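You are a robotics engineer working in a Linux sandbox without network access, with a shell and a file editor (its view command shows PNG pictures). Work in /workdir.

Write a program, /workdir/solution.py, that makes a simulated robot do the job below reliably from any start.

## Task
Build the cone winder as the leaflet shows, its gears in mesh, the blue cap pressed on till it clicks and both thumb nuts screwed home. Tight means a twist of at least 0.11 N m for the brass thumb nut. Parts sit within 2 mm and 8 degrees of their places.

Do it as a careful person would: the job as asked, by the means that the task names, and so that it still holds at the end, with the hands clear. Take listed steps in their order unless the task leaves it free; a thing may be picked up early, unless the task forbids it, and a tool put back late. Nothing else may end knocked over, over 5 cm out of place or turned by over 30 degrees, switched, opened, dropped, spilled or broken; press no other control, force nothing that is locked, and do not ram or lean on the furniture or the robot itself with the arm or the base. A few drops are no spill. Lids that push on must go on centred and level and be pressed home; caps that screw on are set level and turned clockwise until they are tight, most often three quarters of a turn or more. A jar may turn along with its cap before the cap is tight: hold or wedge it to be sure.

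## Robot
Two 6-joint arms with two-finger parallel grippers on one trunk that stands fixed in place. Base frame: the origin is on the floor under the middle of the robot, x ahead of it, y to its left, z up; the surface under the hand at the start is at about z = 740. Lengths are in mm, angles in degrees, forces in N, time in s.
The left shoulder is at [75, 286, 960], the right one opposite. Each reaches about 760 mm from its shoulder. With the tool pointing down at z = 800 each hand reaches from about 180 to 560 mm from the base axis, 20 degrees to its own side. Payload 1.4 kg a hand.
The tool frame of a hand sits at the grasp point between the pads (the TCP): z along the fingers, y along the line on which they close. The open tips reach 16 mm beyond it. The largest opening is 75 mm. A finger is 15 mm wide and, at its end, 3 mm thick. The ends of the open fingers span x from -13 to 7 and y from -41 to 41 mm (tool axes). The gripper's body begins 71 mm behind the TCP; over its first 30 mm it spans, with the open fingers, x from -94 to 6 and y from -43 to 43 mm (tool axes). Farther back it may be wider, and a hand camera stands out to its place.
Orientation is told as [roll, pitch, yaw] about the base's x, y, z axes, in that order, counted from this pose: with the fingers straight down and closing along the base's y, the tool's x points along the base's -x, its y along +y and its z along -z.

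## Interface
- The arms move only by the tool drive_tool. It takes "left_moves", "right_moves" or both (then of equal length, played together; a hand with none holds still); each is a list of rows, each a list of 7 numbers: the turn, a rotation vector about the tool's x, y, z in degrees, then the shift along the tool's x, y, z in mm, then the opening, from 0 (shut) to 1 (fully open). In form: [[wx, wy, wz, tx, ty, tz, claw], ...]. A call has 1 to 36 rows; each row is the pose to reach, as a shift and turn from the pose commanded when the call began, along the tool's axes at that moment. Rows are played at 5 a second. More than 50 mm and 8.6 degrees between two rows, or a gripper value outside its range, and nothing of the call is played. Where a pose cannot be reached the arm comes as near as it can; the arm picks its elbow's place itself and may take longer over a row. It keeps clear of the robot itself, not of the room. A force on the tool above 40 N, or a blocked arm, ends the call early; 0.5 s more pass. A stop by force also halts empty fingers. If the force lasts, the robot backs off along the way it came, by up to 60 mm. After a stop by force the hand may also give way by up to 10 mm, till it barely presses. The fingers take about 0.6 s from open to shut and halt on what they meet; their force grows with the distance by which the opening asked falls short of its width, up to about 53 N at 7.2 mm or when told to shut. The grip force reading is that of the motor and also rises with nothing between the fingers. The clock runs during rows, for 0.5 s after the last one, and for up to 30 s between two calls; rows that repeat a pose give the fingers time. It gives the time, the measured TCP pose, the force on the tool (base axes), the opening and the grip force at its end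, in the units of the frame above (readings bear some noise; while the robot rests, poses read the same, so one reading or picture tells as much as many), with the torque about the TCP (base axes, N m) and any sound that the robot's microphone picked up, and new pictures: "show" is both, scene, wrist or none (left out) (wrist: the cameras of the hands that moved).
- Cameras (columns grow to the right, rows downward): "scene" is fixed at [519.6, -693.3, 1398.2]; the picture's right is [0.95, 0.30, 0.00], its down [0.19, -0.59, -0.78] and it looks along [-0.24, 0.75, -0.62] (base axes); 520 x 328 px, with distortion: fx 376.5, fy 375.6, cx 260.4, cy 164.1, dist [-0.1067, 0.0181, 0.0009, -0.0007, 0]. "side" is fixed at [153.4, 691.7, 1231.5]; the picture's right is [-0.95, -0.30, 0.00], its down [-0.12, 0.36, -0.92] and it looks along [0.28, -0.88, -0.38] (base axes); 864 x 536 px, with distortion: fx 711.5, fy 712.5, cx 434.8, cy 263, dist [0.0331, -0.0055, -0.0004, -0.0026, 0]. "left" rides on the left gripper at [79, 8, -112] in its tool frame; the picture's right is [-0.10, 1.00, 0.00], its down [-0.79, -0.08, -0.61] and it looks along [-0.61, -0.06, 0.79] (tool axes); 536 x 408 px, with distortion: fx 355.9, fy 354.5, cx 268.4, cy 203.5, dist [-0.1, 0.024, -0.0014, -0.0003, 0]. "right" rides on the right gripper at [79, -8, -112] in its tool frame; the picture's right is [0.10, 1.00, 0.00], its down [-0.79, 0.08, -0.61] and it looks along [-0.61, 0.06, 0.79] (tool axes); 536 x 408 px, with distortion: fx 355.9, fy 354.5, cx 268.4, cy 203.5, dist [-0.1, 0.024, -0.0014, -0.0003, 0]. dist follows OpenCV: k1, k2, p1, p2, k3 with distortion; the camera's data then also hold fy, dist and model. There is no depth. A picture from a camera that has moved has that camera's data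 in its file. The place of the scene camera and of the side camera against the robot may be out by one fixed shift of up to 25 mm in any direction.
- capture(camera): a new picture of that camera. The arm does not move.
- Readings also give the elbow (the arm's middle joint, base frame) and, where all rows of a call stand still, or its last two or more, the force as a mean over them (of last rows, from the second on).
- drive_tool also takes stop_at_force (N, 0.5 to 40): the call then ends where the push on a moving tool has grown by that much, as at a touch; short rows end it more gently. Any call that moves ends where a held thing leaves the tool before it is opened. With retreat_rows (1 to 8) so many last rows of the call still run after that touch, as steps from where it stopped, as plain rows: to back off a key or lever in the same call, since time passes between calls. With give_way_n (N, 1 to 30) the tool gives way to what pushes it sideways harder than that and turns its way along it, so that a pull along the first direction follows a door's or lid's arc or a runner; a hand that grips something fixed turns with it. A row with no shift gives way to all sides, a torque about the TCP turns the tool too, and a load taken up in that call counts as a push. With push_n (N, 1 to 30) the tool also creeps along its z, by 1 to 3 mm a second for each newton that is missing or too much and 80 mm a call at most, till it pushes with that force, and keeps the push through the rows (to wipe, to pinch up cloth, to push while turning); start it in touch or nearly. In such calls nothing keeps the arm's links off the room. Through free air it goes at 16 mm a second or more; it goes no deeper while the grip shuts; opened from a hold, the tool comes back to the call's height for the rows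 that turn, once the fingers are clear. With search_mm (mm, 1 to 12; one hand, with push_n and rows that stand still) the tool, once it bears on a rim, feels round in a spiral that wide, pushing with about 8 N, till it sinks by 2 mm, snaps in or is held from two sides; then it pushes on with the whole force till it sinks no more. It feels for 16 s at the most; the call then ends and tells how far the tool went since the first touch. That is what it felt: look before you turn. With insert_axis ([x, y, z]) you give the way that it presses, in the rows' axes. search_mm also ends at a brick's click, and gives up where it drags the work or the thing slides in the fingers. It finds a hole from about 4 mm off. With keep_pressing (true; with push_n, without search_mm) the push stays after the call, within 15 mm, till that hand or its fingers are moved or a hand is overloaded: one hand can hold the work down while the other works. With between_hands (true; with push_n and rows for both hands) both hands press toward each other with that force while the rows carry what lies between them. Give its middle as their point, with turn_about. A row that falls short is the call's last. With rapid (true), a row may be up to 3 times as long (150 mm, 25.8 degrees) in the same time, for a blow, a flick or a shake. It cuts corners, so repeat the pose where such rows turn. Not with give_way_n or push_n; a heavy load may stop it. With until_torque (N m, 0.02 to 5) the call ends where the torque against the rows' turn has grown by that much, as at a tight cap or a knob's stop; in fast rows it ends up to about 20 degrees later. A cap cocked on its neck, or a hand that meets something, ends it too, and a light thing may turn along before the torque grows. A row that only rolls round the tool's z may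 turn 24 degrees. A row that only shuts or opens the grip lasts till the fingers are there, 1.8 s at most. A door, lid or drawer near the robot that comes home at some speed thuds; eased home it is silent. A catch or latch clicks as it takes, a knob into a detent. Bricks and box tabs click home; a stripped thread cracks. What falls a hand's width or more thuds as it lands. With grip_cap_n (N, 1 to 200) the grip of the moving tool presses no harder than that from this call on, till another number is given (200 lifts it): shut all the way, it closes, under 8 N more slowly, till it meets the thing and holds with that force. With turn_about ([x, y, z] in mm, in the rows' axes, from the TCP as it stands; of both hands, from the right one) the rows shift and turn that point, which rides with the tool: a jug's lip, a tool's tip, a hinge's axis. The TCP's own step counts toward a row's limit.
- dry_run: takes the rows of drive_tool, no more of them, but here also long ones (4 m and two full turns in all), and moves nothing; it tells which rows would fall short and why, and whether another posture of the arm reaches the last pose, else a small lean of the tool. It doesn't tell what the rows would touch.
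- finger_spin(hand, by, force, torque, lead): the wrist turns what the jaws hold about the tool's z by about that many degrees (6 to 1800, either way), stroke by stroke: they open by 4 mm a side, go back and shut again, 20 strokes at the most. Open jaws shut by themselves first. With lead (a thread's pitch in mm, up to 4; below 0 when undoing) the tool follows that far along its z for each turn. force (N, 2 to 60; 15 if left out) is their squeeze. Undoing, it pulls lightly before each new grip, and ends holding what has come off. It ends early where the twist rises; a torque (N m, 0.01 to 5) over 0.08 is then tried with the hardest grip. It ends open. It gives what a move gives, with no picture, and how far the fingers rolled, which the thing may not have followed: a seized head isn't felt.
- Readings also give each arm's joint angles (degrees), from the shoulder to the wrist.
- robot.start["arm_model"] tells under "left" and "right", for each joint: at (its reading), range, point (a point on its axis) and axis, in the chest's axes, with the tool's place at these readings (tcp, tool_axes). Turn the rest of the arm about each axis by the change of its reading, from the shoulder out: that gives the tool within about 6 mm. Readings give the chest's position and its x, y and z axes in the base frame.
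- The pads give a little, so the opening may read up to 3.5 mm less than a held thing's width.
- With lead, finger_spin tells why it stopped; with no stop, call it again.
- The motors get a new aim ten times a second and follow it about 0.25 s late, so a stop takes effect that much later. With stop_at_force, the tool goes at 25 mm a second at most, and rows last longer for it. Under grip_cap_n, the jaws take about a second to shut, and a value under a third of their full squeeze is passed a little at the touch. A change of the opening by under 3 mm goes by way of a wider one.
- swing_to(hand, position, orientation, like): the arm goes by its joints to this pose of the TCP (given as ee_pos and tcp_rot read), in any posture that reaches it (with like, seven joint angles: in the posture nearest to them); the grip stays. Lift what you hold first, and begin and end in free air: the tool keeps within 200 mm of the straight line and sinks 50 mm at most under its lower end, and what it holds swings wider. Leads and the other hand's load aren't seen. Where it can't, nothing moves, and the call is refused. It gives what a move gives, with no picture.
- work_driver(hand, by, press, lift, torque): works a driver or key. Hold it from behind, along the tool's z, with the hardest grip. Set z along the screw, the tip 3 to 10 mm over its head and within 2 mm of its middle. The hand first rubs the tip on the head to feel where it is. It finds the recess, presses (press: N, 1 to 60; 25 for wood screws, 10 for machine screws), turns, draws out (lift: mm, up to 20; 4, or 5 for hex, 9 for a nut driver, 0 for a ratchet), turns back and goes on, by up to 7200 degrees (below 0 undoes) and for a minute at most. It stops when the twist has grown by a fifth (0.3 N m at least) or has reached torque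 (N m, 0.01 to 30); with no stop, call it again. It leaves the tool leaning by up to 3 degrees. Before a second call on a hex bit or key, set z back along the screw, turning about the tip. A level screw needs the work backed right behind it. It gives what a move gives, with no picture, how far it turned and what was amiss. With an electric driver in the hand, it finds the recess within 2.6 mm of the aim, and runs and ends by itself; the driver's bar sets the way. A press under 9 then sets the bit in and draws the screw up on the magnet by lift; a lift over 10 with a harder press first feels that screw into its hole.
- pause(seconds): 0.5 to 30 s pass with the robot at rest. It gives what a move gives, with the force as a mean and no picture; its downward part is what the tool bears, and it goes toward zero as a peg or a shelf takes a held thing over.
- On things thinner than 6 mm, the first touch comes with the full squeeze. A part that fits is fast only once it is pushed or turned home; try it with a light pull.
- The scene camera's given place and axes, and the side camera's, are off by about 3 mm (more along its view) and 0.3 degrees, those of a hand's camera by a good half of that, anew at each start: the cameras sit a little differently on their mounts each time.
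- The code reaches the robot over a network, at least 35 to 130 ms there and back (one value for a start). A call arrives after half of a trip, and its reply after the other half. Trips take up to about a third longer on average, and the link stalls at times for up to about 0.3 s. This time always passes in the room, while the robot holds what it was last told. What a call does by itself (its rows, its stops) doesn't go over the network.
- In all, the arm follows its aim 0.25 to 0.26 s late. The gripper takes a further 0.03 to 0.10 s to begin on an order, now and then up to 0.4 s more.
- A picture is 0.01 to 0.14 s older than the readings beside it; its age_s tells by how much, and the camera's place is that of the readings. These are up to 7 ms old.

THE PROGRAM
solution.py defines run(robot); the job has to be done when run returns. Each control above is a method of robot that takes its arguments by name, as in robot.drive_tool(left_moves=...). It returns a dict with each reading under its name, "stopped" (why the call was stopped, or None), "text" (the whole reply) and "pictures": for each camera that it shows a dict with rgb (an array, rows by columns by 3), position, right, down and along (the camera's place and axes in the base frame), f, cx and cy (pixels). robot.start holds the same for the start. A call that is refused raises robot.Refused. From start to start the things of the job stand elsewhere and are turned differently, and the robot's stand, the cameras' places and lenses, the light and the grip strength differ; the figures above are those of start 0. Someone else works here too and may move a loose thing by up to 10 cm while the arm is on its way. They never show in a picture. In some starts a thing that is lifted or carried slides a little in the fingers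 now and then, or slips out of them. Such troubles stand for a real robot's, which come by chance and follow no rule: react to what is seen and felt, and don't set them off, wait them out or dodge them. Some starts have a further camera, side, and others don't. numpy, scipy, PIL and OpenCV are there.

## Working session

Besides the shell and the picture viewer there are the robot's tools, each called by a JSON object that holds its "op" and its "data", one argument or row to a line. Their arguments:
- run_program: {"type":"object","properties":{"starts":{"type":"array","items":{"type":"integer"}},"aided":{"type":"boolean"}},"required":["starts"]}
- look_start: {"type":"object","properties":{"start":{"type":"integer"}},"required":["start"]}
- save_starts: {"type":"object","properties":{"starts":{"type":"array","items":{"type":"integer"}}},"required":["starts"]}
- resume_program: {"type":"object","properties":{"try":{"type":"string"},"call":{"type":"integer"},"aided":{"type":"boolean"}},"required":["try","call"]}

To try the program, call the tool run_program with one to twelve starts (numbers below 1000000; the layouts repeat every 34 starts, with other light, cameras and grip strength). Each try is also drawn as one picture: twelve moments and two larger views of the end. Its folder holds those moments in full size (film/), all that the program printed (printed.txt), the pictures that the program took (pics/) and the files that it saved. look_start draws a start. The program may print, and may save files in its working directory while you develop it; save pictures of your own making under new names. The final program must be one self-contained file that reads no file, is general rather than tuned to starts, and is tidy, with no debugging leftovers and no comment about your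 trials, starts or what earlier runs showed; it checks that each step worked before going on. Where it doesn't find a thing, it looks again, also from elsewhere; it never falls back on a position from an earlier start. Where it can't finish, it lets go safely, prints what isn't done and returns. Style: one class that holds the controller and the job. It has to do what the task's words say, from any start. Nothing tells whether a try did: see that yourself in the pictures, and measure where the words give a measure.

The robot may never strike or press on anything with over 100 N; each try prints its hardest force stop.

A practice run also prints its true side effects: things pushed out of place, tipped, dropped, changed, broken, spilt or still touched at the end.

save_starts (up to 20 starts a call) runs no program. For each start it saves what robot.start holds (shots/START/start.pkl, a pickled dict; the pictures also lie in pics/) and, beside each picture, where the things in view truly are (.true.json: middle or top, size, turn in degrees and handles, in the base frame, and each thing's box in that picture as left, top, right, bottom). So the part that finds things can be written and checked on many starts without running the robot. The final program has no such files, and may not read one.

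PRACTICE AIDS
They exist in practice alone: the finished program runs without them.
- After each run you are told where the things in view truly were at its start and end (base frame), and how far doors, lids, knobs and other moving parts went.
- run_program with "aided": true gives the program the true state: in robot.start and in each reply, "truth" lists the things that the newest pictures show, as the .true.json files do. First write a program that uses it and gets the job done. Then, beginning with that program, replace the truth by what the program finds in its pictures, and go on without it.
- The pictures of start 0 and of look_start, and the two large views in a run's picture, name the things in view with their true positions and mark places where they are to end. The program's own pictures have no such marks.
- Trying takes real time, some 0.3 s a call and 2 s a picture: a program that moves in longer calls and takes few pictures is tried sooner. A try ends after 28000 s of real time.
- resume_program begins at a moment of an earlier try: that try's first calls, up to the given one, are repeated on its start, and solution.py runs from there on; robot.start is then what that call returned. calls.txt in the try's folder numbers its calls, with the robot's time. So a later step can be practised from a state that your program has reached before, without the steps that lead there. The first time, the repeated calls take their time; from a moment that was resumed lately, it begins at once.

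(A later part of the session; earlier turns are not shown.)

```bash
cd /workdir/dev && cat src/c_models.py src/d_arms.py
```

```text
# ---------------------------------------------------------------- the winder

TABLE = 740.0
BENCH = ((205, 720), (-440, 300))
PLATE = 13.7
LEFT_SHAFT = Record(at=(0, 53.3), top=74.6)
MIDDLE_SHAFT = Record(at=(0, -7.33), top=44.2)
SPINDLE = Record(at=(0, -45.35), top=135.0)
TAB = Record(at=(-42.1, -86.15), top=29.0)
SHAFTS = (LEFT_SHAFT, MIDDLE_SHAFT, SPINDLE)
WASHER = 15.3
GEAR_SEAT = 15.9
CAP_SEAT = 35.4
SQUARE_SEAT = 50.0
CONE_SEAT = 62.1
PITCH = 1.25


def part_kind(name, solids, patch, tone, grip=None, fall=None, period=360.0, yaws=(0,), grain=1.5, least=0.38):
    """A kind of part. Its frame lies at its foot, on the axis of its hole.

    patch is the radius and height of a ring on its top and tone the mean and spread of the colour seen there.
    period is the turn after which it fits again. It is sought at yaws on a grid of grain, and a sighting
    from afar needs a score of least.
    """
    return Record(name=name, model=shape(*solids), height=max(solid.high for solid in solids), patch=patch,
                  tone=np.array(tone), grip=grip, fall=fall, period=period, yaws=yaws, grain=grain, least=least)


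def grip(width, floor, at=(0, 0), yaws=None):
    """Where a part is held: its width there, the height of the finger tips, and the turns that flats allow."""
    return Record(width=width, floor=floor, at=at, yaws=yaws)


def fall(core, lies, tips_at, holds):
    """How a part may lie after a fall, and how it is stood up again.

    core is the middle (x, z) and radius of a plain piece of its body. lies lists the leans at which it comes to
    rest, each with its turns about its own axis. Let go at a lean under tips_at, it drops back onto its foot.
    holds lists the heights at which it may be gripped, each with its width there.
    """
    return Record(core=np.array([core[0], 0.0, core[1]]), radius=core[2], lies=lies, tips_at=tips_at, holds=holds)


def bore(height, radius=4.1, through=True):
    return mark(drum(radius, 0, height, rims=(True, through)))


BASE = part_kind(
    "base",
    [block(59.6, 104.6, PLATE - 12, PLATE - 2.35, at=(0, -2.75), rounded=True, sign=-1, trust=0.5),
     mark(block(6.15, 37.75, 0, PLATE, at=(-49.0, 17.25), sign=1)),
     block(3.0, 7.03, PLATE, TAB.top, at=TAB.at, trust=0.4),
     *[mark(drum(3.8, 0, PLATE + 0.5, at=at, sign=1, trust=0.6))
       for at in ((-50.05, 92.3), (50.05, 92.3), (50.05, -98.25), (-50.05, -48.25))],
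     *[mark(drum(10.15, 0, WASHER, at=shaft.at, sign=1)) for shaft in SHAFTS],
     *[drum(3.95, WASHER, shaft.top, at=shaft.at, rims=(False, False), trust=0.4) for shaft in SHAFTS]],
    patch=(32, PLATE), tone=((-0.45, -0.31, -0.2), (0.25, 0.045, 0.04)), grain=3.0)
SMALL_GEAR = part_kind(
    "small gear",
    [teeth(12, [(11.7, 1.95), (15, 1.65), (17.3, 0.7)], 9.8), drum(11.13, 9.8, 33.05), block(7.78, 7.78, 33.05, 43.3),
     bore(43.3, 4.0)],
    patch=(6, 25), tone=((-0.2, -0.1, -0.19), (0.25, 0.035, 0.05)),
    fall=fall((0, 18, 5), {100: (0, 10, 20), 180: (0,)}, 43, ((21, 22.2), (27, 22.2), (5, 34))),
    grip=grip(22.2, 13), period=90, yaws=np.arange(0, 90, 7.5))
BRASS_GEAR = part_kind(
    "brass gear",
    [teeth(18, [(19.1, 2.0), (22.5, 1.67), (24.8, 0.77)], 8.9), drum(10.1, 8.9, 17.9), bore(17.9)],
    patch=(15, 9), tone=((-0.42, 0.055, 0.22), (0.33, 0.03, 0.085)),
    fall=fall((0, 6, 9), {90: (0,), 160: (0, 7, 14), 180: (0,)}, 70, ((15, 20.2), (4.5, 49))),
    grip=grip(20.2, 10.5), period=20, yaws=(0, 5, 10, 15))
LARGE_GEAR = part_kind(
    "large gear",
    [teeth(30, [(34.1, 1.96), (37.5, 1.66), (39.8, 0.76)], 9.5), drum(12.1, 9.5, 33.8), block(7.8, 7.8, 33.8, 45.0),
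     bore(45.0)],
    patch=(27, 9.5), tone=((-0.4, 0.58, -0.23), (0.3, 0.09, 0.05)),
    fall=fall((0, 9, 16), {130: (0, 4, 8), 180: (0,)}, 70, ((21, 24.2), (28, 24.2))),
    grip=grip(24.2, 13), period=180, yaws=(0, 3, 6, 9))
CRANK = part_kind(
    "crank",
    [block(13.07, 13.07, 0, 11.7), mark(block(8.7, 8.7, 0, 11.7)), block(24.4, 8.65, 0, 8.7, at=(-37.45, 0)),
     drum(8.85, 8.7, 48, at=(-51.1, 0), rims=(True, False)),
     drum(8.85, 48, 53, 4.9, at=(-51.1, 0), rims=(False, True))],
    patch=(11, 11.8), tone=((-0.62, -0.14, -0.26), (0.2, 0.03, 0.04)),
    fall=fall((-28, 4, 3), {93: (90, 270), 90: (180,), 145: (0,)}, 35, ((26, 17.7), (38, 17.7))),
    grip=grip(17.7, 14, at=(-51.1, 0)), yaws=np.arange(0, 360, 5), least=0.48)
CONE_PLATE = part_kind(
    "cone plate", [drum(26.2, 0, 12.1), mark(block(8.35, 8.35, 0, 12.1))],
    patch=(18, 12), tone=((-0.4, 0.13, 0.02), (0.3, 0.025, 0.035)),
    fall=fall((0, 6, 15), {90: (0,)}, 70, ((6, 52),)),
    grip=grip(52, 3), period=90, yaws=np.arange(0, 90, 10))
CAP = part_kind(
    "blue cap", [drum(8.87, 0, 12), bore(12, through=False)],
    patch=(4, 12.8), tone=((-0.2, -0.45, -0.72), (0.3, 0.07, 0.08)),
    fall=fall((0, 6, 3), {88: (0,), 135: (0,), 180: (0,)}, 50, ((6, 17.8),)),
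    grip=grip(17.8, 3), period=0, least=0.5)
CONE = part_kind(
    "cone", [drum(20.15, 0, 12.4, rims=(True, False)), drum(20.15, 12.4, 60, 12.1, rims=(False, True)), bore(60, 4.7)],
    patch=(6, 35), tone=((0.03, 0.035, 0.065), (0.25, 0.035, 0.03)),
    fall=fall((0, 27, 7), {85: (0,), 99: (0,), 180: (0,)}, 38, ((8, 40),)),
    grip=grip(40, 3), period=0)
NUT = part_kind(
    "thumb nut",
    [drum(10.5, 0, 5.2, rims=(True, False), trust=0.6), drum(13.4, 5.2, 14, rims=(True, False)),
     drum(13.4, 14, 14.8, 12.6, rims=(False, True)), bore(14.8, 4.65)],
    patch=(9, 14.8), tone=((-0.14, 0.05, 0.31), (0.35, 0.03, 0.08)),
    fall=fall((0, 9, 6), {90: (0,), 125: (0,), 155: (0,), 180: (0,)}, 48, ((10, 26),)),
    grip=grip(26, 4), period=0)
GUIDE = part_kind(
    "yarn guide",
    [block(14.8, 10.8, 0, 17.7), drum(5.3, 17.7, 75, rims=(True, False)), block(9.5, 3.5, 75, 93.5, trust=0.0)],
    patch=(9, 17), tone=((-0.62, -0.29, -0.21), (0.2, 0.05, 0.04)),
    fall=fall((0, 35, 2), {82: (0, 90), 95: (0, 90)}, 24, ((38, 10.4), (50, 10.4), (62, 10.4))),
    grip=grip(10.4, 42, yaws=(-8, 0, 8, 172, 180, 188)), period=180, yaws=np.arange(0, 180, 10), least=0.5)
KINDS = (LARGE_GEAR, CAP, CONE_PLATE, BRASS_GEAR, CRANK, GUIDE, SMALL_GEAR, CONE, NUT, NUT)
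SLAB = shape(block(120, 435, 0, 882, at=(52, 0)))


# ---------------------------------------------------------------- the hand

PAD = np.array([1.4, 0.0, 10.0])
WIDEST = 75.0


def finger_outline(gap):
    """The silhouette of both fingers, as the hand's own camera sees them."""
    back = np.array([[6.8, 2.76, 13], [6.8, 5.06, 0], [6.8, 6.96, -11], [6.8, 9.24, -17], [6.8, 20.56, -44]])
    front = np.array([[-14, -0.27, 4], [-26, 0.38, -10], [-42, 1.73, -26]])
    tip = np.array([[6.8, 0.5, 14.43], [6.8, 1.7, 14.43]])
    return shape(*[line((points + [0, gap / 2, 0]) * [1, side, 1], np.array(outward) * [1, side, 1])
                   for side in (-1, 1) for points, outward in ((back, (0, 1, 0)), (front, (0, -1, 0)), (tip, (0, 0, 1)))])


def box_corners(xs, ys, zs):
    return np.array([(x, y, z) for x in xs for y in ys for z in zs], float)


def hand_hulls(gap):
    """The fingers and the palm, in the tool's frame."""
    finger = np.array([[6.8, 0, 16], [6.8, 2.3, 16], [-4, 0, 16], [-4, 2.3, 16], [6.8, 0, -10], [6.8, 23.5, -48],
                       [6.8, 23.5, -62], [6.8, 3, -62], [-45, 2, -28], [-45, 3, -62], [-45, 15, -62]])
    fingers = [(finger + [0, gap / 2, 0]) * [1, side, 1] for side in (-1, 1)]
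    return [hull(points) for points in (*fingers, box_corners((-94, 8), (-50, 50), (-58, -100)))]


def hand_points(gap):
    """Points on the hand's surface in the tool's frame: those of the fingers and those of its body."""
    fingers = []
    for z in np.linspace(16, -62, 17):
        front = np.interp(z, (-58, -43, -30, -20, 0, 16), (-94, -67, -47, -35, -17, -4))
        thick = np.interp(z, (-48, -12, 0, 16), (23.5, 7.2, 5.0, 2.3))
        share = np.linspace(0, 1, int((6.8 - front) / 8) + 3)
        fingers += [(6.8 + (front - 6.8) * k, thick + (min(thick, 5 + 8 * (z < -50)) - thick) * k, z) for k in share]
        fingers += [(6.8, 0, z), (front, 0, z), (6.8, thick / 2, z)]
    fingers = np.vstack([(np.array(fingers) + [0, gap / 2, 0]) * [1, side, 1] for side in (-1, 1)])
    across = np.linspace(-43, 43, 13)
    body = [box_corners((7, -4, -15, -75, -85, -94), across, [-62]), box_corners(range(-69, -15, 7), across, [-71]),
            box_corners((7, -94), across, (-80, -101)), box_corners((-20, -45, -70), (-43, 43), (-85, -101)),
            box_corners((-15, -73, -125), (-29, 0, 29), (-140, -190)), box_corners(range(0, 70, 10), [0], [-120]),
            box_corners((68, 88, 108), (-22, 0, 22), (-104, -122, -142))]
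    return fingers, np.vstack(body)


def hand_pose(point, yaw, tilt):
    """The tool's pose with the pads' middle at a point, heading along yaw and the fingers tilted outward."""
    axes = turn([0, 0, yaw]) @ turn([0, -tilt, 0]) @ np.diag([-1.0, 1.0, -1.0])
    return frame(np.asarray(point, float) - axes @ PAD, axes)


def grip_pose(kind, pose, yaw, tilt):
    """The tool's pose that holds a part which stands at a pose."""
    lowest = 6 * np.cos(np.radians(tilt)) + 5.4 * np.sin(np.radians(tilt))
    return hand_pose(carry(pose, [*kind.grip.at, 0]) + [0, 0, kind.grip.floor + lowest], yaw, tilt)


def heading_of(tool):
    return np.degrees(np.arctan2(-tool[0, 1], tool[1, 1]))


def tilt_of(tool):
    return np.degrees(np.arctan2(tool[2, 0], -tool[2, 2]))


# ---------------------------------------------------------------- the arms

JOINTS = [0, 1, 3, 4, 5, 6]
FRICTION = np.array([0.22, 0.65, 0.55, 0.4, 0.3, 0.27])
LINK_MASSES = np.array([0, 1.2, 1.0, 0.45, 0.4, 0.7])
# The errors of an arm, as mean and spread: joint zeros, sag per N m, backlash, the tool's seat,
# the arm's own place, and a last small error that changes with the posture.
ERROR_MEAN = np.r_[np.zeros(6), 0, 0, 0, 0.6, 0.2, 0, -0.2, 0, 0, 0, -0.1, -0.05, np.zeros(15)]
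LOCAL_SPREAD = np.r_[[0.5] * 3, [0.12] * 3]
ERROR_SPREAD = np.r_[[2.0] * 6, 0.01, 0.1, 0.15, 0.4, 0.4, 0.01, 0.12, 0.03, 0.05, 0.05, 0.1, 0.1,
                     [0.8] * 3, [0.2] * 3, 20, 20, 1.5, LOCAL_SPREAD]


def read_pose(reply, side):
    roll, pitch, yaw = reply[side + "_tcp_rot"]
    axes = turn([0, 0, yaw]) @ turn([0, pitch, 0]) @ turn([roll, 0, 0]) @ np.diag([-1.0, 1.0, -1.0])
    return frame(reply[side + "_ee_pos"], axes)


def camera_pose(picture):
    return frame(picture["position"], np.c_[picture["right"], picture["down"], picture["along"]])


def make_arm(start, side):
    model = start["arm_model"][side]
    points, axes = np.array(model["point"])[JOINTS], np.array(model["axis"])[JOINTS]
    axes /= np.linalg.norm(axes, axis=1)[:, None]
    twists = np.zeros((6, 4, 4))
    twists[:, :3, :3] = np.cross(np.eye(3), axes[:, None])
    twists[:, :3, 3] = np.cross(points, axes)
    reading = read_pose(start, side)
    mount = inverse(reading) @ camera_pose(start["pictures"][side])
    return Record(side=side, outward=1 if side == "left" else -1, points=points, axes=axes, twists=twists,
                  chest=frame(start["chest position"], np.transpose(start["chest axes"])),
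                  zero=np.array(model["at"])[JOINTS], limits=np.array(model["range"])[JOINTS],
                  flange=frame(model["tcp"], np.transpose(model["tool_axes"])), given_mount=mount, mount=mount,
                  joints=np.array(model["at"])[JOINTS], command=reading, sides=np.zeros(6), sag=np.zeros(6), opening=WIDEST,
                  gap=WIDEST, errors=ERROR_MEAN.copy(), spread=spread_of(*ERROR_SPREAD), last_look=np.zeros(6),
                  calibrated=False, parked=False, held=None)


def forward(arm, joints):
    """The tool's pose for joint angles (or arrays of them), with the joints' places and axes."""
    motion = np.broadcast_to(arm.chest, np.shape(joints)[:-1] + (4, 4))
    angles = np.radians(joints - arm.zero)[..., None, None]
    points, axes = [], []
    for k, twist in enumerate(arm.twists):
        points.append(motion[..., :3, :3] @ arm.points[k] + motion[..., :3, 3])
        axes.append(motion[..., :3, :3] @ arm.axes[k])
        angle = angles[..., k, :, :]
        motion = motion @ (np.eye(4) + np.sin(angle) * twist + (1 - np.cos(angle)) * (twist @ twist))
    return motion @ arm.flange, np.stack(points, -2), np.stack(axes, -2)


def solve(arm, poses, joints=None):
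    """Joint angles that bring the tool to the poses, or as near as it gets."""
    if joints is None:
        place = poses[..., :2, 3] - arm.points[0, :2]
        bearing = np.degrees(np.arctan2(place[..., 1], place[..., 0]))
        roll = wrap(bearing - np.degrees(np.arctan2(-poses[..., 0, 1], poses[..., 1, 1])))
        joints = np.stack(np.broadcast_arrays(bearing, 35.0, 90.0, 35.0, 90.0, roll), -1)
    for _ in range(25):
        tools, points, axes = forward(arm, joints)
        miss = offset(tools, poses) * [1, 1, 1, 4, 4, 4]
        if np.abs(miss).max() < 0.005:
            break
        slope = np.concatenate([np.radians(np.cross(axes, tools[..., None, :3, 3] - points)), 4 * axes], -1)
        step = np.linalg.solve(slope @ np.swapaxes(slope, -1, -2) + 0.01 * np.eye(6), slope @ miss[..., None])[..., 0]
        joints = joints + step * 20 / np.maximum(np.abs(step).max(-1, keepdims=True), 20)
        joints[..., 2] = np.maximum(joints[..., 2], 18)
    return joints


def weight_torques(arm, joints):
    tools, points, axes = forward(arm, joints)
    middles = points.copy()
    middles[..., 1:3, :] = (points[..., 1:3, :] + points[..., 2:4, :]) / 2
    middles[..., 3:5, :] = points[..., 4:6, :]
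    middles[..., 5, :] = (tools @ [-35, 0, -110, 1])[..., :3]
    borne = np.triu(np.ones((6, 6))) * LINK_MASSES
    levers = borne @ middles - borne.sum(1)[:, None] * points
    return (axes * np.cross(levers, [0, 0, -9.81e-3])).sum(-1)


def small_motions(steps):
    poses = np.zeros(steps.shape[:-1] + (4, 4)) + np.eye(4)
    cross = np.cross(np.eye(3), np.radians(steps[..., None, 3:]))
    poses[..., :3, :3] += cross + cross @ cross / 2
    poses[..., :3, 3] = steps[..., :3]
    return poses


def true_tool(arm, joints=None, sides=None, errors=None):
    """Where the tool truly is when the joints read so, after moving toward these sides."""
    joints = arm.joints if joints is None else joints
    sides = arm.sides if sides is None else sides
    errors = arm.errors if errors is None else errors
    bent = joints + errors[..., :6] + errors[..., 6:12] * weight_torques(arm, joints) + errors[..., 12:18] * sides
    tools = forward(arm, bent)[0] @ small_motions(errors[..., 18:24] + errors[..., 27:33])
    tools[..., :3, 3] += errors[..., 24:27]
    return tools


def aim(arm, poses, sides=0.0, joints=None):
    """The joint readings at which the tool truly has the poses."""
    joints = solve(arm, poses, joints)
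    for _ in range(2):
        joints = solve(arm, poses @ inverse(true_tool(arm, joints, sides)) @ forward(arm, joints)[0], joints)
    return joints


def strain(arm, poses):
    """A cost for each pose that grows as the arm nears its full stretch or a joint's end; above 100 out of reach."""
    joints = aim(arm, poses)
    points = forward(arm, joints)[1]
    full = np.linalg.norm(np.diff(arm.points[1:4], axis=0), axis=1).sum()
    stretch = np.linalg.norm(points[..., 3, :] - points[..., 1, :], axis=-1) / full
    room = np.minimum(joints - arm.limits[:, 0], arm.limits[:, 1] - joints).min(-1)
    missed = np.abs(offset(true_tool(arm, joints, 0.0), poses)).max(-1) > 0.5
    return (np.interp(stretch, (0.9, 0.96, 0.985, 0.99), (0, 1, 5, 200)) + np.interp(room, (3, 5, 15), (200, 3, 0))
            + 200 * missed)


def between(start, end, step_mm=45.0, step_deg=8.0):
    """Evenly spaced poses from after start up to end."""
    step = offset(start, end)
    count = max(1, int(np.ceil(max(np.linalg.norm(step[:3]) / step_mm, np.linalg.norm(step[3:]) / step_deg))))
    return [nudge(start, step * k / count) for k in range(1, count + 1)]


def joint_path(arm, stops, fineness=1):
    """Joint readings that lead through poses, in steps of a row or a part of it."""
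    joints = aim(arm, np.array(stops))
    path = [joints[0]]
    for first, last, start, end in zip(joints, joints[1:], stops, stops[1:]):
        count = int(max(np.abs(last - first).max() / 7, np.linalg.norm(offset(start, end)[:3]) / 35)) + 1
        path.extend(np.linspace(first, last, fineness * count + 1)[1:])
```

```bash
cd /workdir/dev && sed -n 1,430p src/e_job.py
```

```text
# ---------------------------------------------------------------- the job

TILTS = np.arange(0, 46, 5.0)
HEADINGS = np.arange(-126, 127, 6.0)


class Trouble(Exception):
    """A step didn't work out."""


class WinderBuilder:
    def __init__(self, robot):
        self.robot = robot
        self.arms = [make_arm(robot.start, side) for side in ("right", "left")]
        self.base = None
        self.parts = [Record(kind=kind, pose=None, seated=False, lost_at=None, tried=[]) for kind in KINDS]
        self.reply = robot.start

    # ------------------------------------------------------------ moving

    def take_readings(self, reply):
        self.reply = reply
        for arm in self.arms:
            arm.joints = solve(arm, read_pose(reply, arm.side), np.array(reply[arm.side + "_joint angles"])[JOINTS])
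            arm.gap = reply[arm.side + "_finger_gap"]

    def play(self, arm, commands, opening=None, **options):
        """Command the tool through poses, one a row. Returns whether a torque or the arm's reach ended the move."""
        arm.opening = arm.opening if opening is None else opening
        path = []
        for command in commands:
            path += between(path[-1] if path else arm.command, command)
        for first in range(0, len(path), 36):
            some, back = path[first:first + 36], inverse(arm.command)
            rows = [[*turn_of(step[:3, :3]).tolist(), *step[:3, 3].tolist(), float(arm.opening / WIDEST)]
                    for step in (back @ pose for pose in some)]
            self.take_readings(self.robot.drive_tool(**{arm.side + "_moves": rows}, **options))
            stopped = self.reply["stopped"] or ""
            short = "out of reach" in self.reply["text"]
            arm.command = read_pose(self.reply, arm.side) if stopped else some[-1]
            if short and not stopped:
                arm.command = forward(arm, arm.joints + FRICTION * arm.sides + arm.sag)[0]
            if arm.held and (arm.gap < arm.held.part.kind.grip.width / 2 or "left the tool" in stopped):
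                part = arm.held.part
                part.pose, part.lost_at, part.tried = None, self.load(arm)[:2, 3], []
                arm.sag, arm.held = arm.held.sag, None
                raise Trouble(f"the {part.kind.name} slipped out of the fingers")
            if "torque grew" in stopped:
                return True
            if stopped:
                raise Trouble(f"the {arm.side} hand was held up")
            if short:
                return True
        return False

    def follow(self, arm, path, opening=None, touching=False, **options):
        """Move through joint readings, one a row, leading each joint by its friction and its sag."""
        leads, last = [], arm.joints
        for joints in path:
            arm.sides = np.clip(arm.sides + (joints - last) / 0.2, -1, 1)
            leads.append(joints + FRICTION * arm.sides + arm.sag)
            last = joints
        stopped = self.play(arm, forward(arm, np.array(leads))[0], opening, **options)
        if not (touching or stopped):
            arm.sag = arm.sag + np.clip(last - arm.joints, -1, 1) / 2
        return stopped

    def trace(self, arm, poses, **options):
        """Move the tool through poses, one a row."""
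        return self.follow(arm, aim(arm, np.array(poses), arm.sides, np.tile(arm.joints, (len(poses), 1))), **options)

    def glide(self, arm, pose, step=10.0, **options):
        """Move the tool along a straight line, easing into its end."""
        start = true_tool(arm)
        poses = [start, *between(start, pose, step)]
        return self.trace(arm, [*poses[1:-1], nudge(pose, offset(pose, poses[-2]) / 3), pose], **options)

    def settle(self, arm, pose, tolerance=1.2):
        """Come to a pose in free air, and try again while the arm comes to rest beside it."""
        for _ in range(3):
            self.glide(arm, pose)
            if np.linalg.norm(offset(true_tool(arm), pose)[:3] * [1, 1, 0.4]) < tolerance:
                break

    def grasp(self, arm, opening, force=200):
        """Move the fingers only."""
        self.play(arm, [arm.command], opening, grip_cap_n=force)

    def travel(self, arm, goal, opening=None):
        """Go to a pose over everything that stands in the way, and no higher."""
        for other in self.arms:
            if other is not arm and not other.parked:
                self.park(other)
        self.cross(arm, goal, opening)
        arm.parked = False

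    def park(self, arm):
        self.cross(arm, hand_pose((290, 400 * arm.outward, 960), 10 * arm.outward, 0), None)
        arm.parked = True

    def cross(self, arm, goal, opening):
        start = true_tool(arm)
        gaps = [arm.gap] if opening in (None, arm.opening) else np.linspace(arm.gap, opening, 3)
        if np.abs(offset(start, goal)).max() < 1 and len(gaps) == 1:
            return
        wanted, best = 12 if arm.calibrated else 40, None
        for stops in self.routes(arm, start, goal):
            tools = true_tool(arm, joint_path(arm, stops, 3))
            room = np.min([self.clearance(tools, gap, arm.held) for gap in gaps], axis=0)
            route = Record(stops=stops, room=min(room.min(), wanted), at_ends=min(room[0], room[-1]))
            if best is None or route.room > best.room + (len(stops) > 2):
                best = route
            if best.room >= wanted or (len(stops) > 2 and best.room > route.at_ends - 2):
                break
        self.note("  route", len(best.stops), best.room, best.at_ends) if best.room < wanted or len(best.stops) > 2 else None
        if best.room < min(0, best.at_ends - 2):
            raise Trouble(f"the {arm.side} hand has no free way")
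        rise = [*aim(arm, np.array(between(start, best.stops[0], 25)))]
        descent = [*aim(arm, np.array(between(best.stops[-1], goal, 20)))] if best.stops[-1] is not goal else []
        if len(gaps) > 1 and best.stops[0] is not start:
            self.follow(arm, rise)
            rise = rise[-1:]
        self.follow(arm, [*rise, *joint_path(arm, best.stops)[1:], *descent], opening)
        if np.linalg.norm(offset(true_tool(arm), goal)[:3]) > 30:
            raise Trouble(f"the {arm.side} hand didn't get where it was sent")

    def routes(self, arm, start, goal):
        """Ways from over one pose to over another: the direct ones from low to high, then those round a corner."""
        for level in np.arange(min(start[2, 3], goal[2, 3]), max(start[2, 3], goal[2, 3], 1000) + 1, 15):
            first, last = (self.reachable_over(arm, pose, level) for pose in (start, goal))
            yield first, last
        corners = np.array([frame((*(far * way), 0)) @ end for far in (70, 150) for end in (last, first) for way in circle(8)])
        for corner in corners[strain(arm, corners) < 100]:
            yield first, self.reachable_over(arm, corner, 930), last

    @staticmethod
    def reachable_over(arm, pose, level):
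        """The pose raised toward a level as far as the arm reaches."""
        lifts = np.linspace(level - pose[2, 3], 0, 9)
        if lifts[0] < 1:
            return pose
        poses = np.array([raised(pose, lift) for lift in lifts])
        return next(iter(poses[strain(arm, poses) < 100]), pose)

    # ------------------------------------------------------------ room for the hand

    def standing(self, but=None):
        """The shapes and poses of all known things that rest on the table or on the base."""
        held = [arm.held.part for arm in self.arms if arm.held]
        things = [(part.kind.model, part.pose) for part in self.parts
                  if part.pose is not None and all(part is not other for other in (but, *held))]
        return things + ([(BASE.model, self.base)] if self.base is not None else [])

    def clearance(self, tools, gap, held=None, but=None):
        """The least distance of the hand, and of what it holds, from all things, for an array of tool poses."""
        fingers, body = hand_points(gap)
        load = [carry(held.pose, solid.corners) for solid in held.part.kind.model.solids
                if solid.corners is not None] if held else []
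        local = np.vstack([body, fingers, *load]).astype(np.float32)
        points = local @ np.swapaxes(tools[:, :3, :3], 1, 2).astype(np.float32) + tools[:, None, :3, 3].astype(np.float32)
        least = np.minimum(points[:, :len(body), 2].min(1) - TABLE - 30, distance_over(SLAB, points).min(1))
        lowest, highest = points.min((0, 1)), points.max((0, 1))
        for model, pose in self.standing(but):
            if np.all((pose[:2, 3] > lowest[:2] - 130) & (pose[:2, 3] < highest[:2] + 130)):
                flat = inverse(upright(pose[:3, 3], yaw_of(pose)))
                least = np.minimum(least, distance_over(model, carry(flat, points)).min(1))
        return least

    def awkwardness(self, arm, part, pose, lift, spare):
        """A cost for each tilt and heading with which an arm may hold a part at a pose and rise from there."""
        kind = part.kind
        tools = np.array([grip_pose(kind, pose, yaw, tilt) for tilt in TILTS for yaw in HEADINGS])
        cost = np.maximum(strain(arm, tools), strain(arm, frame((0, 0, lift)) @ tools) / 2)
        able = cost < 100
        if able.any():
            room = self.clearance(tools[able], kind.grip.width + spare, but=part)
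            room = np.minimum(room, distance_over(kind.model, carry(inverse(pose) @ tools[able], hand_points(0)[1])).min(1))
            eyes = (tools[able] @ arm.mount)[:, :3, 3] + [0, 0, lift]
            unseen = hidden(eyes, carry(pose, [0, 0, lift + kind.height / 2]), self.blockers(part), 5)
            cost[able] += np.interp(room, (-3, 0, 2, 5, 12), (200, 30, 8, 2.5, 0)) + 3 * unseen
        return cost.reshape(len(TILTS), len(HEADINGS))

    def plan(self, part, seat):
        """The cheapest way to take a part and set it on a seat with one grip, unlike those that were tried in vain."""
        kind, plans = part.kind, []
        for arm in self.arms:
            taking = self.awkwardness(arm, part, part.pose, kind.height - kind.grip.floor + 25, 12)
            release = raised(seat.pose, seat.drop)
            setting = self.awkwardness(arm, part, release, TABLE + seat.top + 14 - release[2, 3], 5)
            twist = yaw_of(seat.pose) - yaw_of(part.pose)
            twists = np.arange(-240, 241, 6.0) if not seat.period else twist + seat.period * np.arange(
                -(400 // seat.period), 400 // seat.period + 1)
            firsts = HEADINGS if kind.grip.yaws is None else wrap(yaw_of(part.pose) + np.array(kind.grip.yaws))
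            lasts = firsts[:, None] + twists
            for tilt, take, put in zip(TILTS, taking, setting):
                cost = (np.interp(firsts, HEADINGS, take, 200, 200)[:, None] + np.interp(lasts, HEADINGS, put, 200, 200)
                        + (np.abs(firsts[:, None]) + np.abs(lasts)) / 100 + (tilt / 30) ** 2)
                for old in part.tried:
                    alike = np.exp(-np.square((firsts[:, None] - old.first) / 25)) + np.exp(-np.square((lasts - old.last) / 25))
                    cost += (old.arm is arm) * np.exp(-np.square((tilt - old.tilt) / 12)) * alike
                row, column = np.unravel_index(np.argmin(cost), cost.shape)
                plans.append(Record(cost=cost[row, column], arm=arm, tilt=tilt, first=firsts[row],
                                    last=lasts[row, column]))
        return min(plans, key=lambda plan: plan.cost)

    # ------------------------------------------------------------ seeing

    def calibrate_camera(self, arm, picture):
        """Find where the camera sits on the hand, from the outline of the open fingers."""
        view, outline = make_view(picture, arm.given_mount), finger_outline(arm.gap)
        best = max((fit(view, outline, np.eye(4), spread_of(1.7, 1.7, 1.7, 0.17, 0.17, 0.17), (5, 3, 2), start=frame(step))
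                    for step in box_corners(*[(-2.5, 0, 2.5)] * 3)), key=lambda result: result.support)
        arm.mount = inverse(best.pose) @ arm.given_mount
        return best.support > 0.6

    def blockers(self, but=None):
        return [planes for model, pose in self.standing(but) if model is not BASE.model or but is not BASE
                for planes in placed(model.hulls, pose)]

    def aim_view(self, view):
        """Set a view's camera where the arm's present calibration puts it."""
        view.tool = true_tool(view.arm, view.joints, view.sides)
        self.shift_view(view, view.tool)

    @staticmethod
    def shift_view(view, tool):
        view.tool, view.eye, view.blockers = tool, tool @ view.arm.mount, placed(hand_hulls(view.gap), tool)

    def look(self, arm, touching=False):
        """Take a picture. Where it shows the base, that corrects the camera's pose and, in free air, the arm's errors."""
        picture = self.robot.capture(camera=arm.side)["pictures"][arm.side]
        arm.joints = solve(arm, camera_pose(picture) @ inverse(arm.given_mount), arm.joints)
        view = make_view(picture, None)
        view.arm, view.joints, view.sides, view.gap, view.on_base = arm, arm.joints, arm.sides, arm.gap, False
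        kept = np.exp(-np.abs(arm.joints - arm.last_look).max() / 30)
        fade = np.r_[np.ones(27), np.full(6, kept)]
        arm.errors, arm.last_look = arm.errors * fade, arm.joints
        arm.spread = arm.spread * np.outer(fade, fade) + spread_of(*np.zeros(27), *LOCAL_SPREAD) * (1 - kept ** 2)
        self.aim_view(view)
        start = None
        if not arm.calibrated:
            found = search_base(view)
            if found is None or found.support < 0.55 or found.count < 50:
                return view
            if self.base is None:
                self.base = self.level_base(view, found.pose)
            start = found.pose
        self.sight_base(view, start, touching)
        return view

    @staticmethod
    def level_base(view, seen):
        """Where the base stands, given that it lies level on the table and that the camera errs mostly at the wrist."""
        wrist = carry(view.tool, [-44, 0, -200])
        return upright([*(wrist + seen[:3, :3].T @ (seen[:3, 3] - wrist))[:2], TABLE])

    def sight_base(self, view, start, touching):
        arm = view.arm
        trials = arm.errors + np.vstack([np.zeros(33), np.eye(33) * 0.01])
        tools = true_tool(arm, view.joints, view.sides, trials)
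        slope = offset(self.base, tools[0] @ inverse(tools[1:]) @ self.base).T / 0.01
        loose = spread_of(3, 3, 3, 0.6, 0.6, 0.6) if touching else spread_of(0.2, 0.2, 0.2, 0.04, 0.04, 0.04)
        spread = slope @ arm.spread @ slope.T + loose
        blockers = self.blockers(BASE)
        if arm.held:
            blockers += placed(arm.held.part.kind.model.hulls, view.tool @ arm.held.pose)
        reaches = (3, 2) if start is not None else (8, 5, 3, 2)
        result = fit(view, BASE.model, self.base, spread, reaches, blockers, start)
        if result.support < 0.55 and result.share > 0.15 and start is None:
            steps = [np.r_[step, 0, 0, 0] for step in box_corners((-4, 0, 4), (-4, 0, 4), [0])]
            result = max((fit(view, BASE.model, self.base, 4 * spread, (6, 4, 2.5, 2), blockers, nudge(self.base, step))
                          for step in steps), key=lambda result: result.count)
        view.base_fit = result
        if result.support < 0.5 or result.count < 15:
            return
        if not touching:
            gain = arm.spread @ slope.T @ np.linalg.inv(spread)
            arm.errors = arm.errors + gain @ offset(self.base, result.pose)
            arm.spread = arm.spread - gain @ (spread - result.spread) @ gain.T
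            arm.calibrated = True
        view.on_base = True
        self.shift_view(view, self.base @ inverse(result.pose) @ view.tool)

    def viewpoint(self, arm, point, height, tilt=0.0):
        """A pose whose camera has a point in the clear part of its picture, from as near to a height and tilt as it can.

        Returns its cost and the pose.
        """
        bearing = np.degrees(np.arctan2(*(np.asarray(point[:2]) - arm.points[0, :2])[::-1]))
        poses, costs = [], []
        for lean in np.arange(tilt, 41, 5):
            pose = hand_pose((0, 0, 0), np.clip(bearing, -35, 35), lean)
            eye, ray = (pose @ arm.mount)[:3, 3], pose[:3, :3] @ turn([0, -22, 0])[:, 2]
            for change in (-40, -20, 0, 20, 40, 60):
                poses.append(frame(point - ray * (height + change) / -ray[2] - eye) @ pose)
                costs.append(0.06 * (lean - tilt) + abs(change) / 30)
        poses = np.array(poses)
        costs = costs + strain(arm, poses) + 10 * np.maximum(14 - self.clearance(poses, 0), 0)
        return costs.min(), poses[np.argmin(costs)]

    def overlook(self, point, height):
        """Look down at a point with the hand that does so best."""
        options = [(*self.viewpoint(arm, point, height), arm) for arm in self.arms]
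        _, pose, arm = min(options, key=lambda option: option[0] + option[2].parked)
        self.travel(arm, pose, 0)
        return self.look(arm)

    def vantage(self, arm, tool, point, gap):
        """The pose nearest to the given one, but farther back or higher, whose camera has a point well in its picture."""
        back = turn([0, 0, heading_of(tool)])[:, 0] * -1
        steps = np.array([back * far + (0, 0, up) for far in range(0, 150, 10) for up in (0, 20, 40, 60)])
        poses = np.array([frame(step) @ tool for step in steps])
        seen = inverse(poses @ arm.mount) @ [*point, 1]
        aside = np.degrees(np.arctan2(-seen[:, 1], seen[:, 2]))
        cost = (np.linalg.norm(steps, axis=1) + 30 * np.maximum(aside - 22, 0) + 10 * strain(arm, poses)
                + 100 * np.maximum(7 - self.clearance(poses, gap, arm.held), 0))
        return poses[np.argmin(cost)]

    def survey(self, parts):
        """Look over the table with both hands till the parts have been seen from two places."""
        spots = [(0, 480, -90, 0), (1, 480, 0, 0), (1, 340, 110, -10), (0, 350, -210, -10), (0, 500, -250, 0),
                 (0, 320, -40, -10), (1, 520, 140, 0), (1, 330, -20, -10), (0, 560, -100, 0), (1, 560, 20, 0)]
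        views, sightings = [], []
        for part in parts:
            part.pose = None
        for index, x, y, tilt in spots:
            arm = self.arms[index]
            self.travel(arm, self.viewpoint(arm, np.array([x, y, TABLE]), 320, tilt)[1], 0)
            views.append(self.look(arm))
            while views and all(arm.calibrated for arm in self.arms):
                view = views.pop()
                if not view.on_base:
                    self.aim_view(view)
                kinds = {part.kind.name: part.kind for part in parts if part.pose is None}.values()
                sightings += search_table(view, kinds, self.blockers())
                self.identify(parts, sightings, 0.75)
            if all(part.pose is not None for part in parts):
                return
        if not all(arm.calibrated for arm in self.arms):
            raise Trouble("the base wasn't found")
        self.identify(parts, sightings, 0.4)

    def identify(self, parts, sightings, needed):
        """Give each part the free place that its sightings speak for most, if their scores add up to enough.

        From afar the brass gear's hub looks like a nut, so the nuts wait for that gear.
        """
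        for part in parts:
            hub_unplaced = part.kind is NUT and self.part(BRASS_GEAR).pose is None
            if part.pose is not None or (hub_unplaced and needed > 0.5):
                continue
            found = [result for result in sightings if result.kind is part.kind and self.is_free(result.pose[:3, 3])]
            groups = [[other for other in found if np.linalg.norm(offset(one.pose, other.pose)[:2]) < 10] for one in found]
            best = max(groups, key=lambda group: sum(result.score - 0.1 for result in group), default=[])
            if sum(result.score for result in best) > needed:
                pose = max(best, key=lambda result: result.score).pose
                part.pose = upright([*pose[:2, 3], TABLE], yaw_of(pose))

    def is_free(self, place):
        return all(distance_over(model, carry(inverse(pose), [[*place[:2], TABLE - 50]]))[0] > 4
                   for model, pose in self.standing())

    def locate(self, view, part, needed=0.3):
        """Find a loose part at or near its last place. Returns its pose, or None."""
        kind, blockers = part.kind, self.blockers(part)
        found = [result.pose for result in search_part(view, kind, part.pose[:2, 3], (25, 25), blockers) if result.score > 0.3]
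        priors = [part.pose] + [upright([*pose[:2, 3], TABLE], yaw_of(pose)) for pose in found[:1]]
        unsure = 1 if view.on_base else 3
        spread = spread_of(4, 4, unsure, 0.3, 0.3, 4) + depth_spread(view, part.pose, unsure)
        best = best_fit(view, kind.model, priors, spread, (5, 3, 2, 2), blockers)
        if best.support < 0.45:
            priors = [best.pose, *(frame(step) @ part.pose for step in box_corners((-5, 0, 5), (-5, 0, 5), (-unsure, unsure)))]
            best = best_fit(view, kind.model, priors, spread, (6, 4, 2.5, 2), blockers)
        self.note("located", kind.name, best.support, offset(part.pose, best.pose), self.true_of(kind))
        if best.support < needed:
            return None
        return turn_square(view, kind, best.pose, blockers) if kind is LARGE_GEAR else best.pose

    def see_neighbours(self, view, part):
        """Correct the places of the loose parts that a view shows near a part. Returns the largest correction."""
        moved = 0.0
        for other in self.parts:
            if other is part or other.seated or other.pose is None:
                continue
            near = np.linalg.norm(offset(part.pose, other.pose)[:2]) < 130
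            if near and sight(view, other.kind.model, other.pose, self.blockers(other)).share > 0.6:
                pose = self.locate(view, other, 0.45)
                if pose is not None:
                    moved, other.pose = max(moved, np.linalg.norm(offset(other.pose, pose)[:2])), pose
        return moved

    def see_held(self, view):
        """Measure how the held part sits in the fingers, between which it may slide and swing.

        Returns how far it has moved there, or None if it isn't made out.
        """
        held, blockers = view.arm.held, self.blockers()
        prior, pad, model = view.tool @ held.pose, carry(view.tool, PAD), held.part.kind.model
        about = np.kron(np.eye(2), turn([0, 0, heading_of(view.tool)]))
        about[:3, 3:] = np.radians(np.cross(about[3:, 3:].T, prior[:3, 3] - pad)).T
        result = fit(view, model, prior, about @ spread_of(0.8, 0.5, 0.8, 0.6, 2, 2) @ about.T, (6, 4, 2.5, 2), blockers)
        self.note("held", view.arm.gap, result.support, result.count, offset(prior, result.pose), self.true_of(held.part.kind))
        if result.support < 0.85 * held.support:
            twist = 120 / model.solids[0].count if model.solids[0].kind == "teeth" else 7
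            twisted = [turned(prior, pad, yaw) for yaw in ((-twist, 0, twist) if held.part.kind.period else (0,))]
            priors = [frame(pad + about[:3, :3] @ [ahead, 0, -down], turn(about[3:, 4] * swing)) @ frame(-pad) @ pose
                      for pose in twisted for ahead in (-3, 3) for down in (-3, 0, 3, 6, 10, 14) for swing in (-10, 0, 10)]
            other = best_fit(view, model, priors, about @ spread_of(3, 0.7, 3, 1.5, 6, 6) @ about.T, (6, 4, 2.5, 2), blockers)
            self.note("  wider", other.support, other.count, offset(prior, other.pose))
            result = other if other.support > result.support + 0.05 else result
        if result.support < 0.3:
            return None
        held.pose, held.support = inverse(view.tool) @ result.pose, result.support
        return np.linalg.norm(carry(result.pose @ inverse(prior), pad) - pad)

    def see_seated(self, view, part, seat):
        """Look whether a part is on its shaft, and whether it is down on its seat."""
        kind = part.kind
        lifts = np.r_[np.arange(0, 15, 3.5), TABLE + seat.top - seat.pose[2, 3]]
        yaws = kind.yaws if len(kind.yaws) < 15 else (0,)
        droops = (0, 4, 8) if kind is CRANK else (0,)
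        start = upright(seat.pose[:3, 3], yaw_of(seat.pose if part.pose is None else part.pose))
        priors = [raised(start, lift + droop / 5) @ frame(axes=turn([0, -droop, yaw]))
                  for yaw in yaws for lift in lifts for droop in droops]
        lean = 2 if kind is CRANK else 0.5
        best = best_fit(view, kind.model, priors, spread_of(0.8, 0.8, 1.5, lean, lean, 3), blockers=self.blockers(part))
        self.note("seated", kind.name, best.support, best.count, offset(seat.pose, best.pose), self.true_of(kind))
        height = best.pose[2, 3] - seat.pose[2, 3]
        part.seated = best.support > 0.35 and abs(height) < 4
        part.pose = upright(start[:3, 3] + [0, 0, 0 if part.seated else height], yaw_of(best.pose))
```

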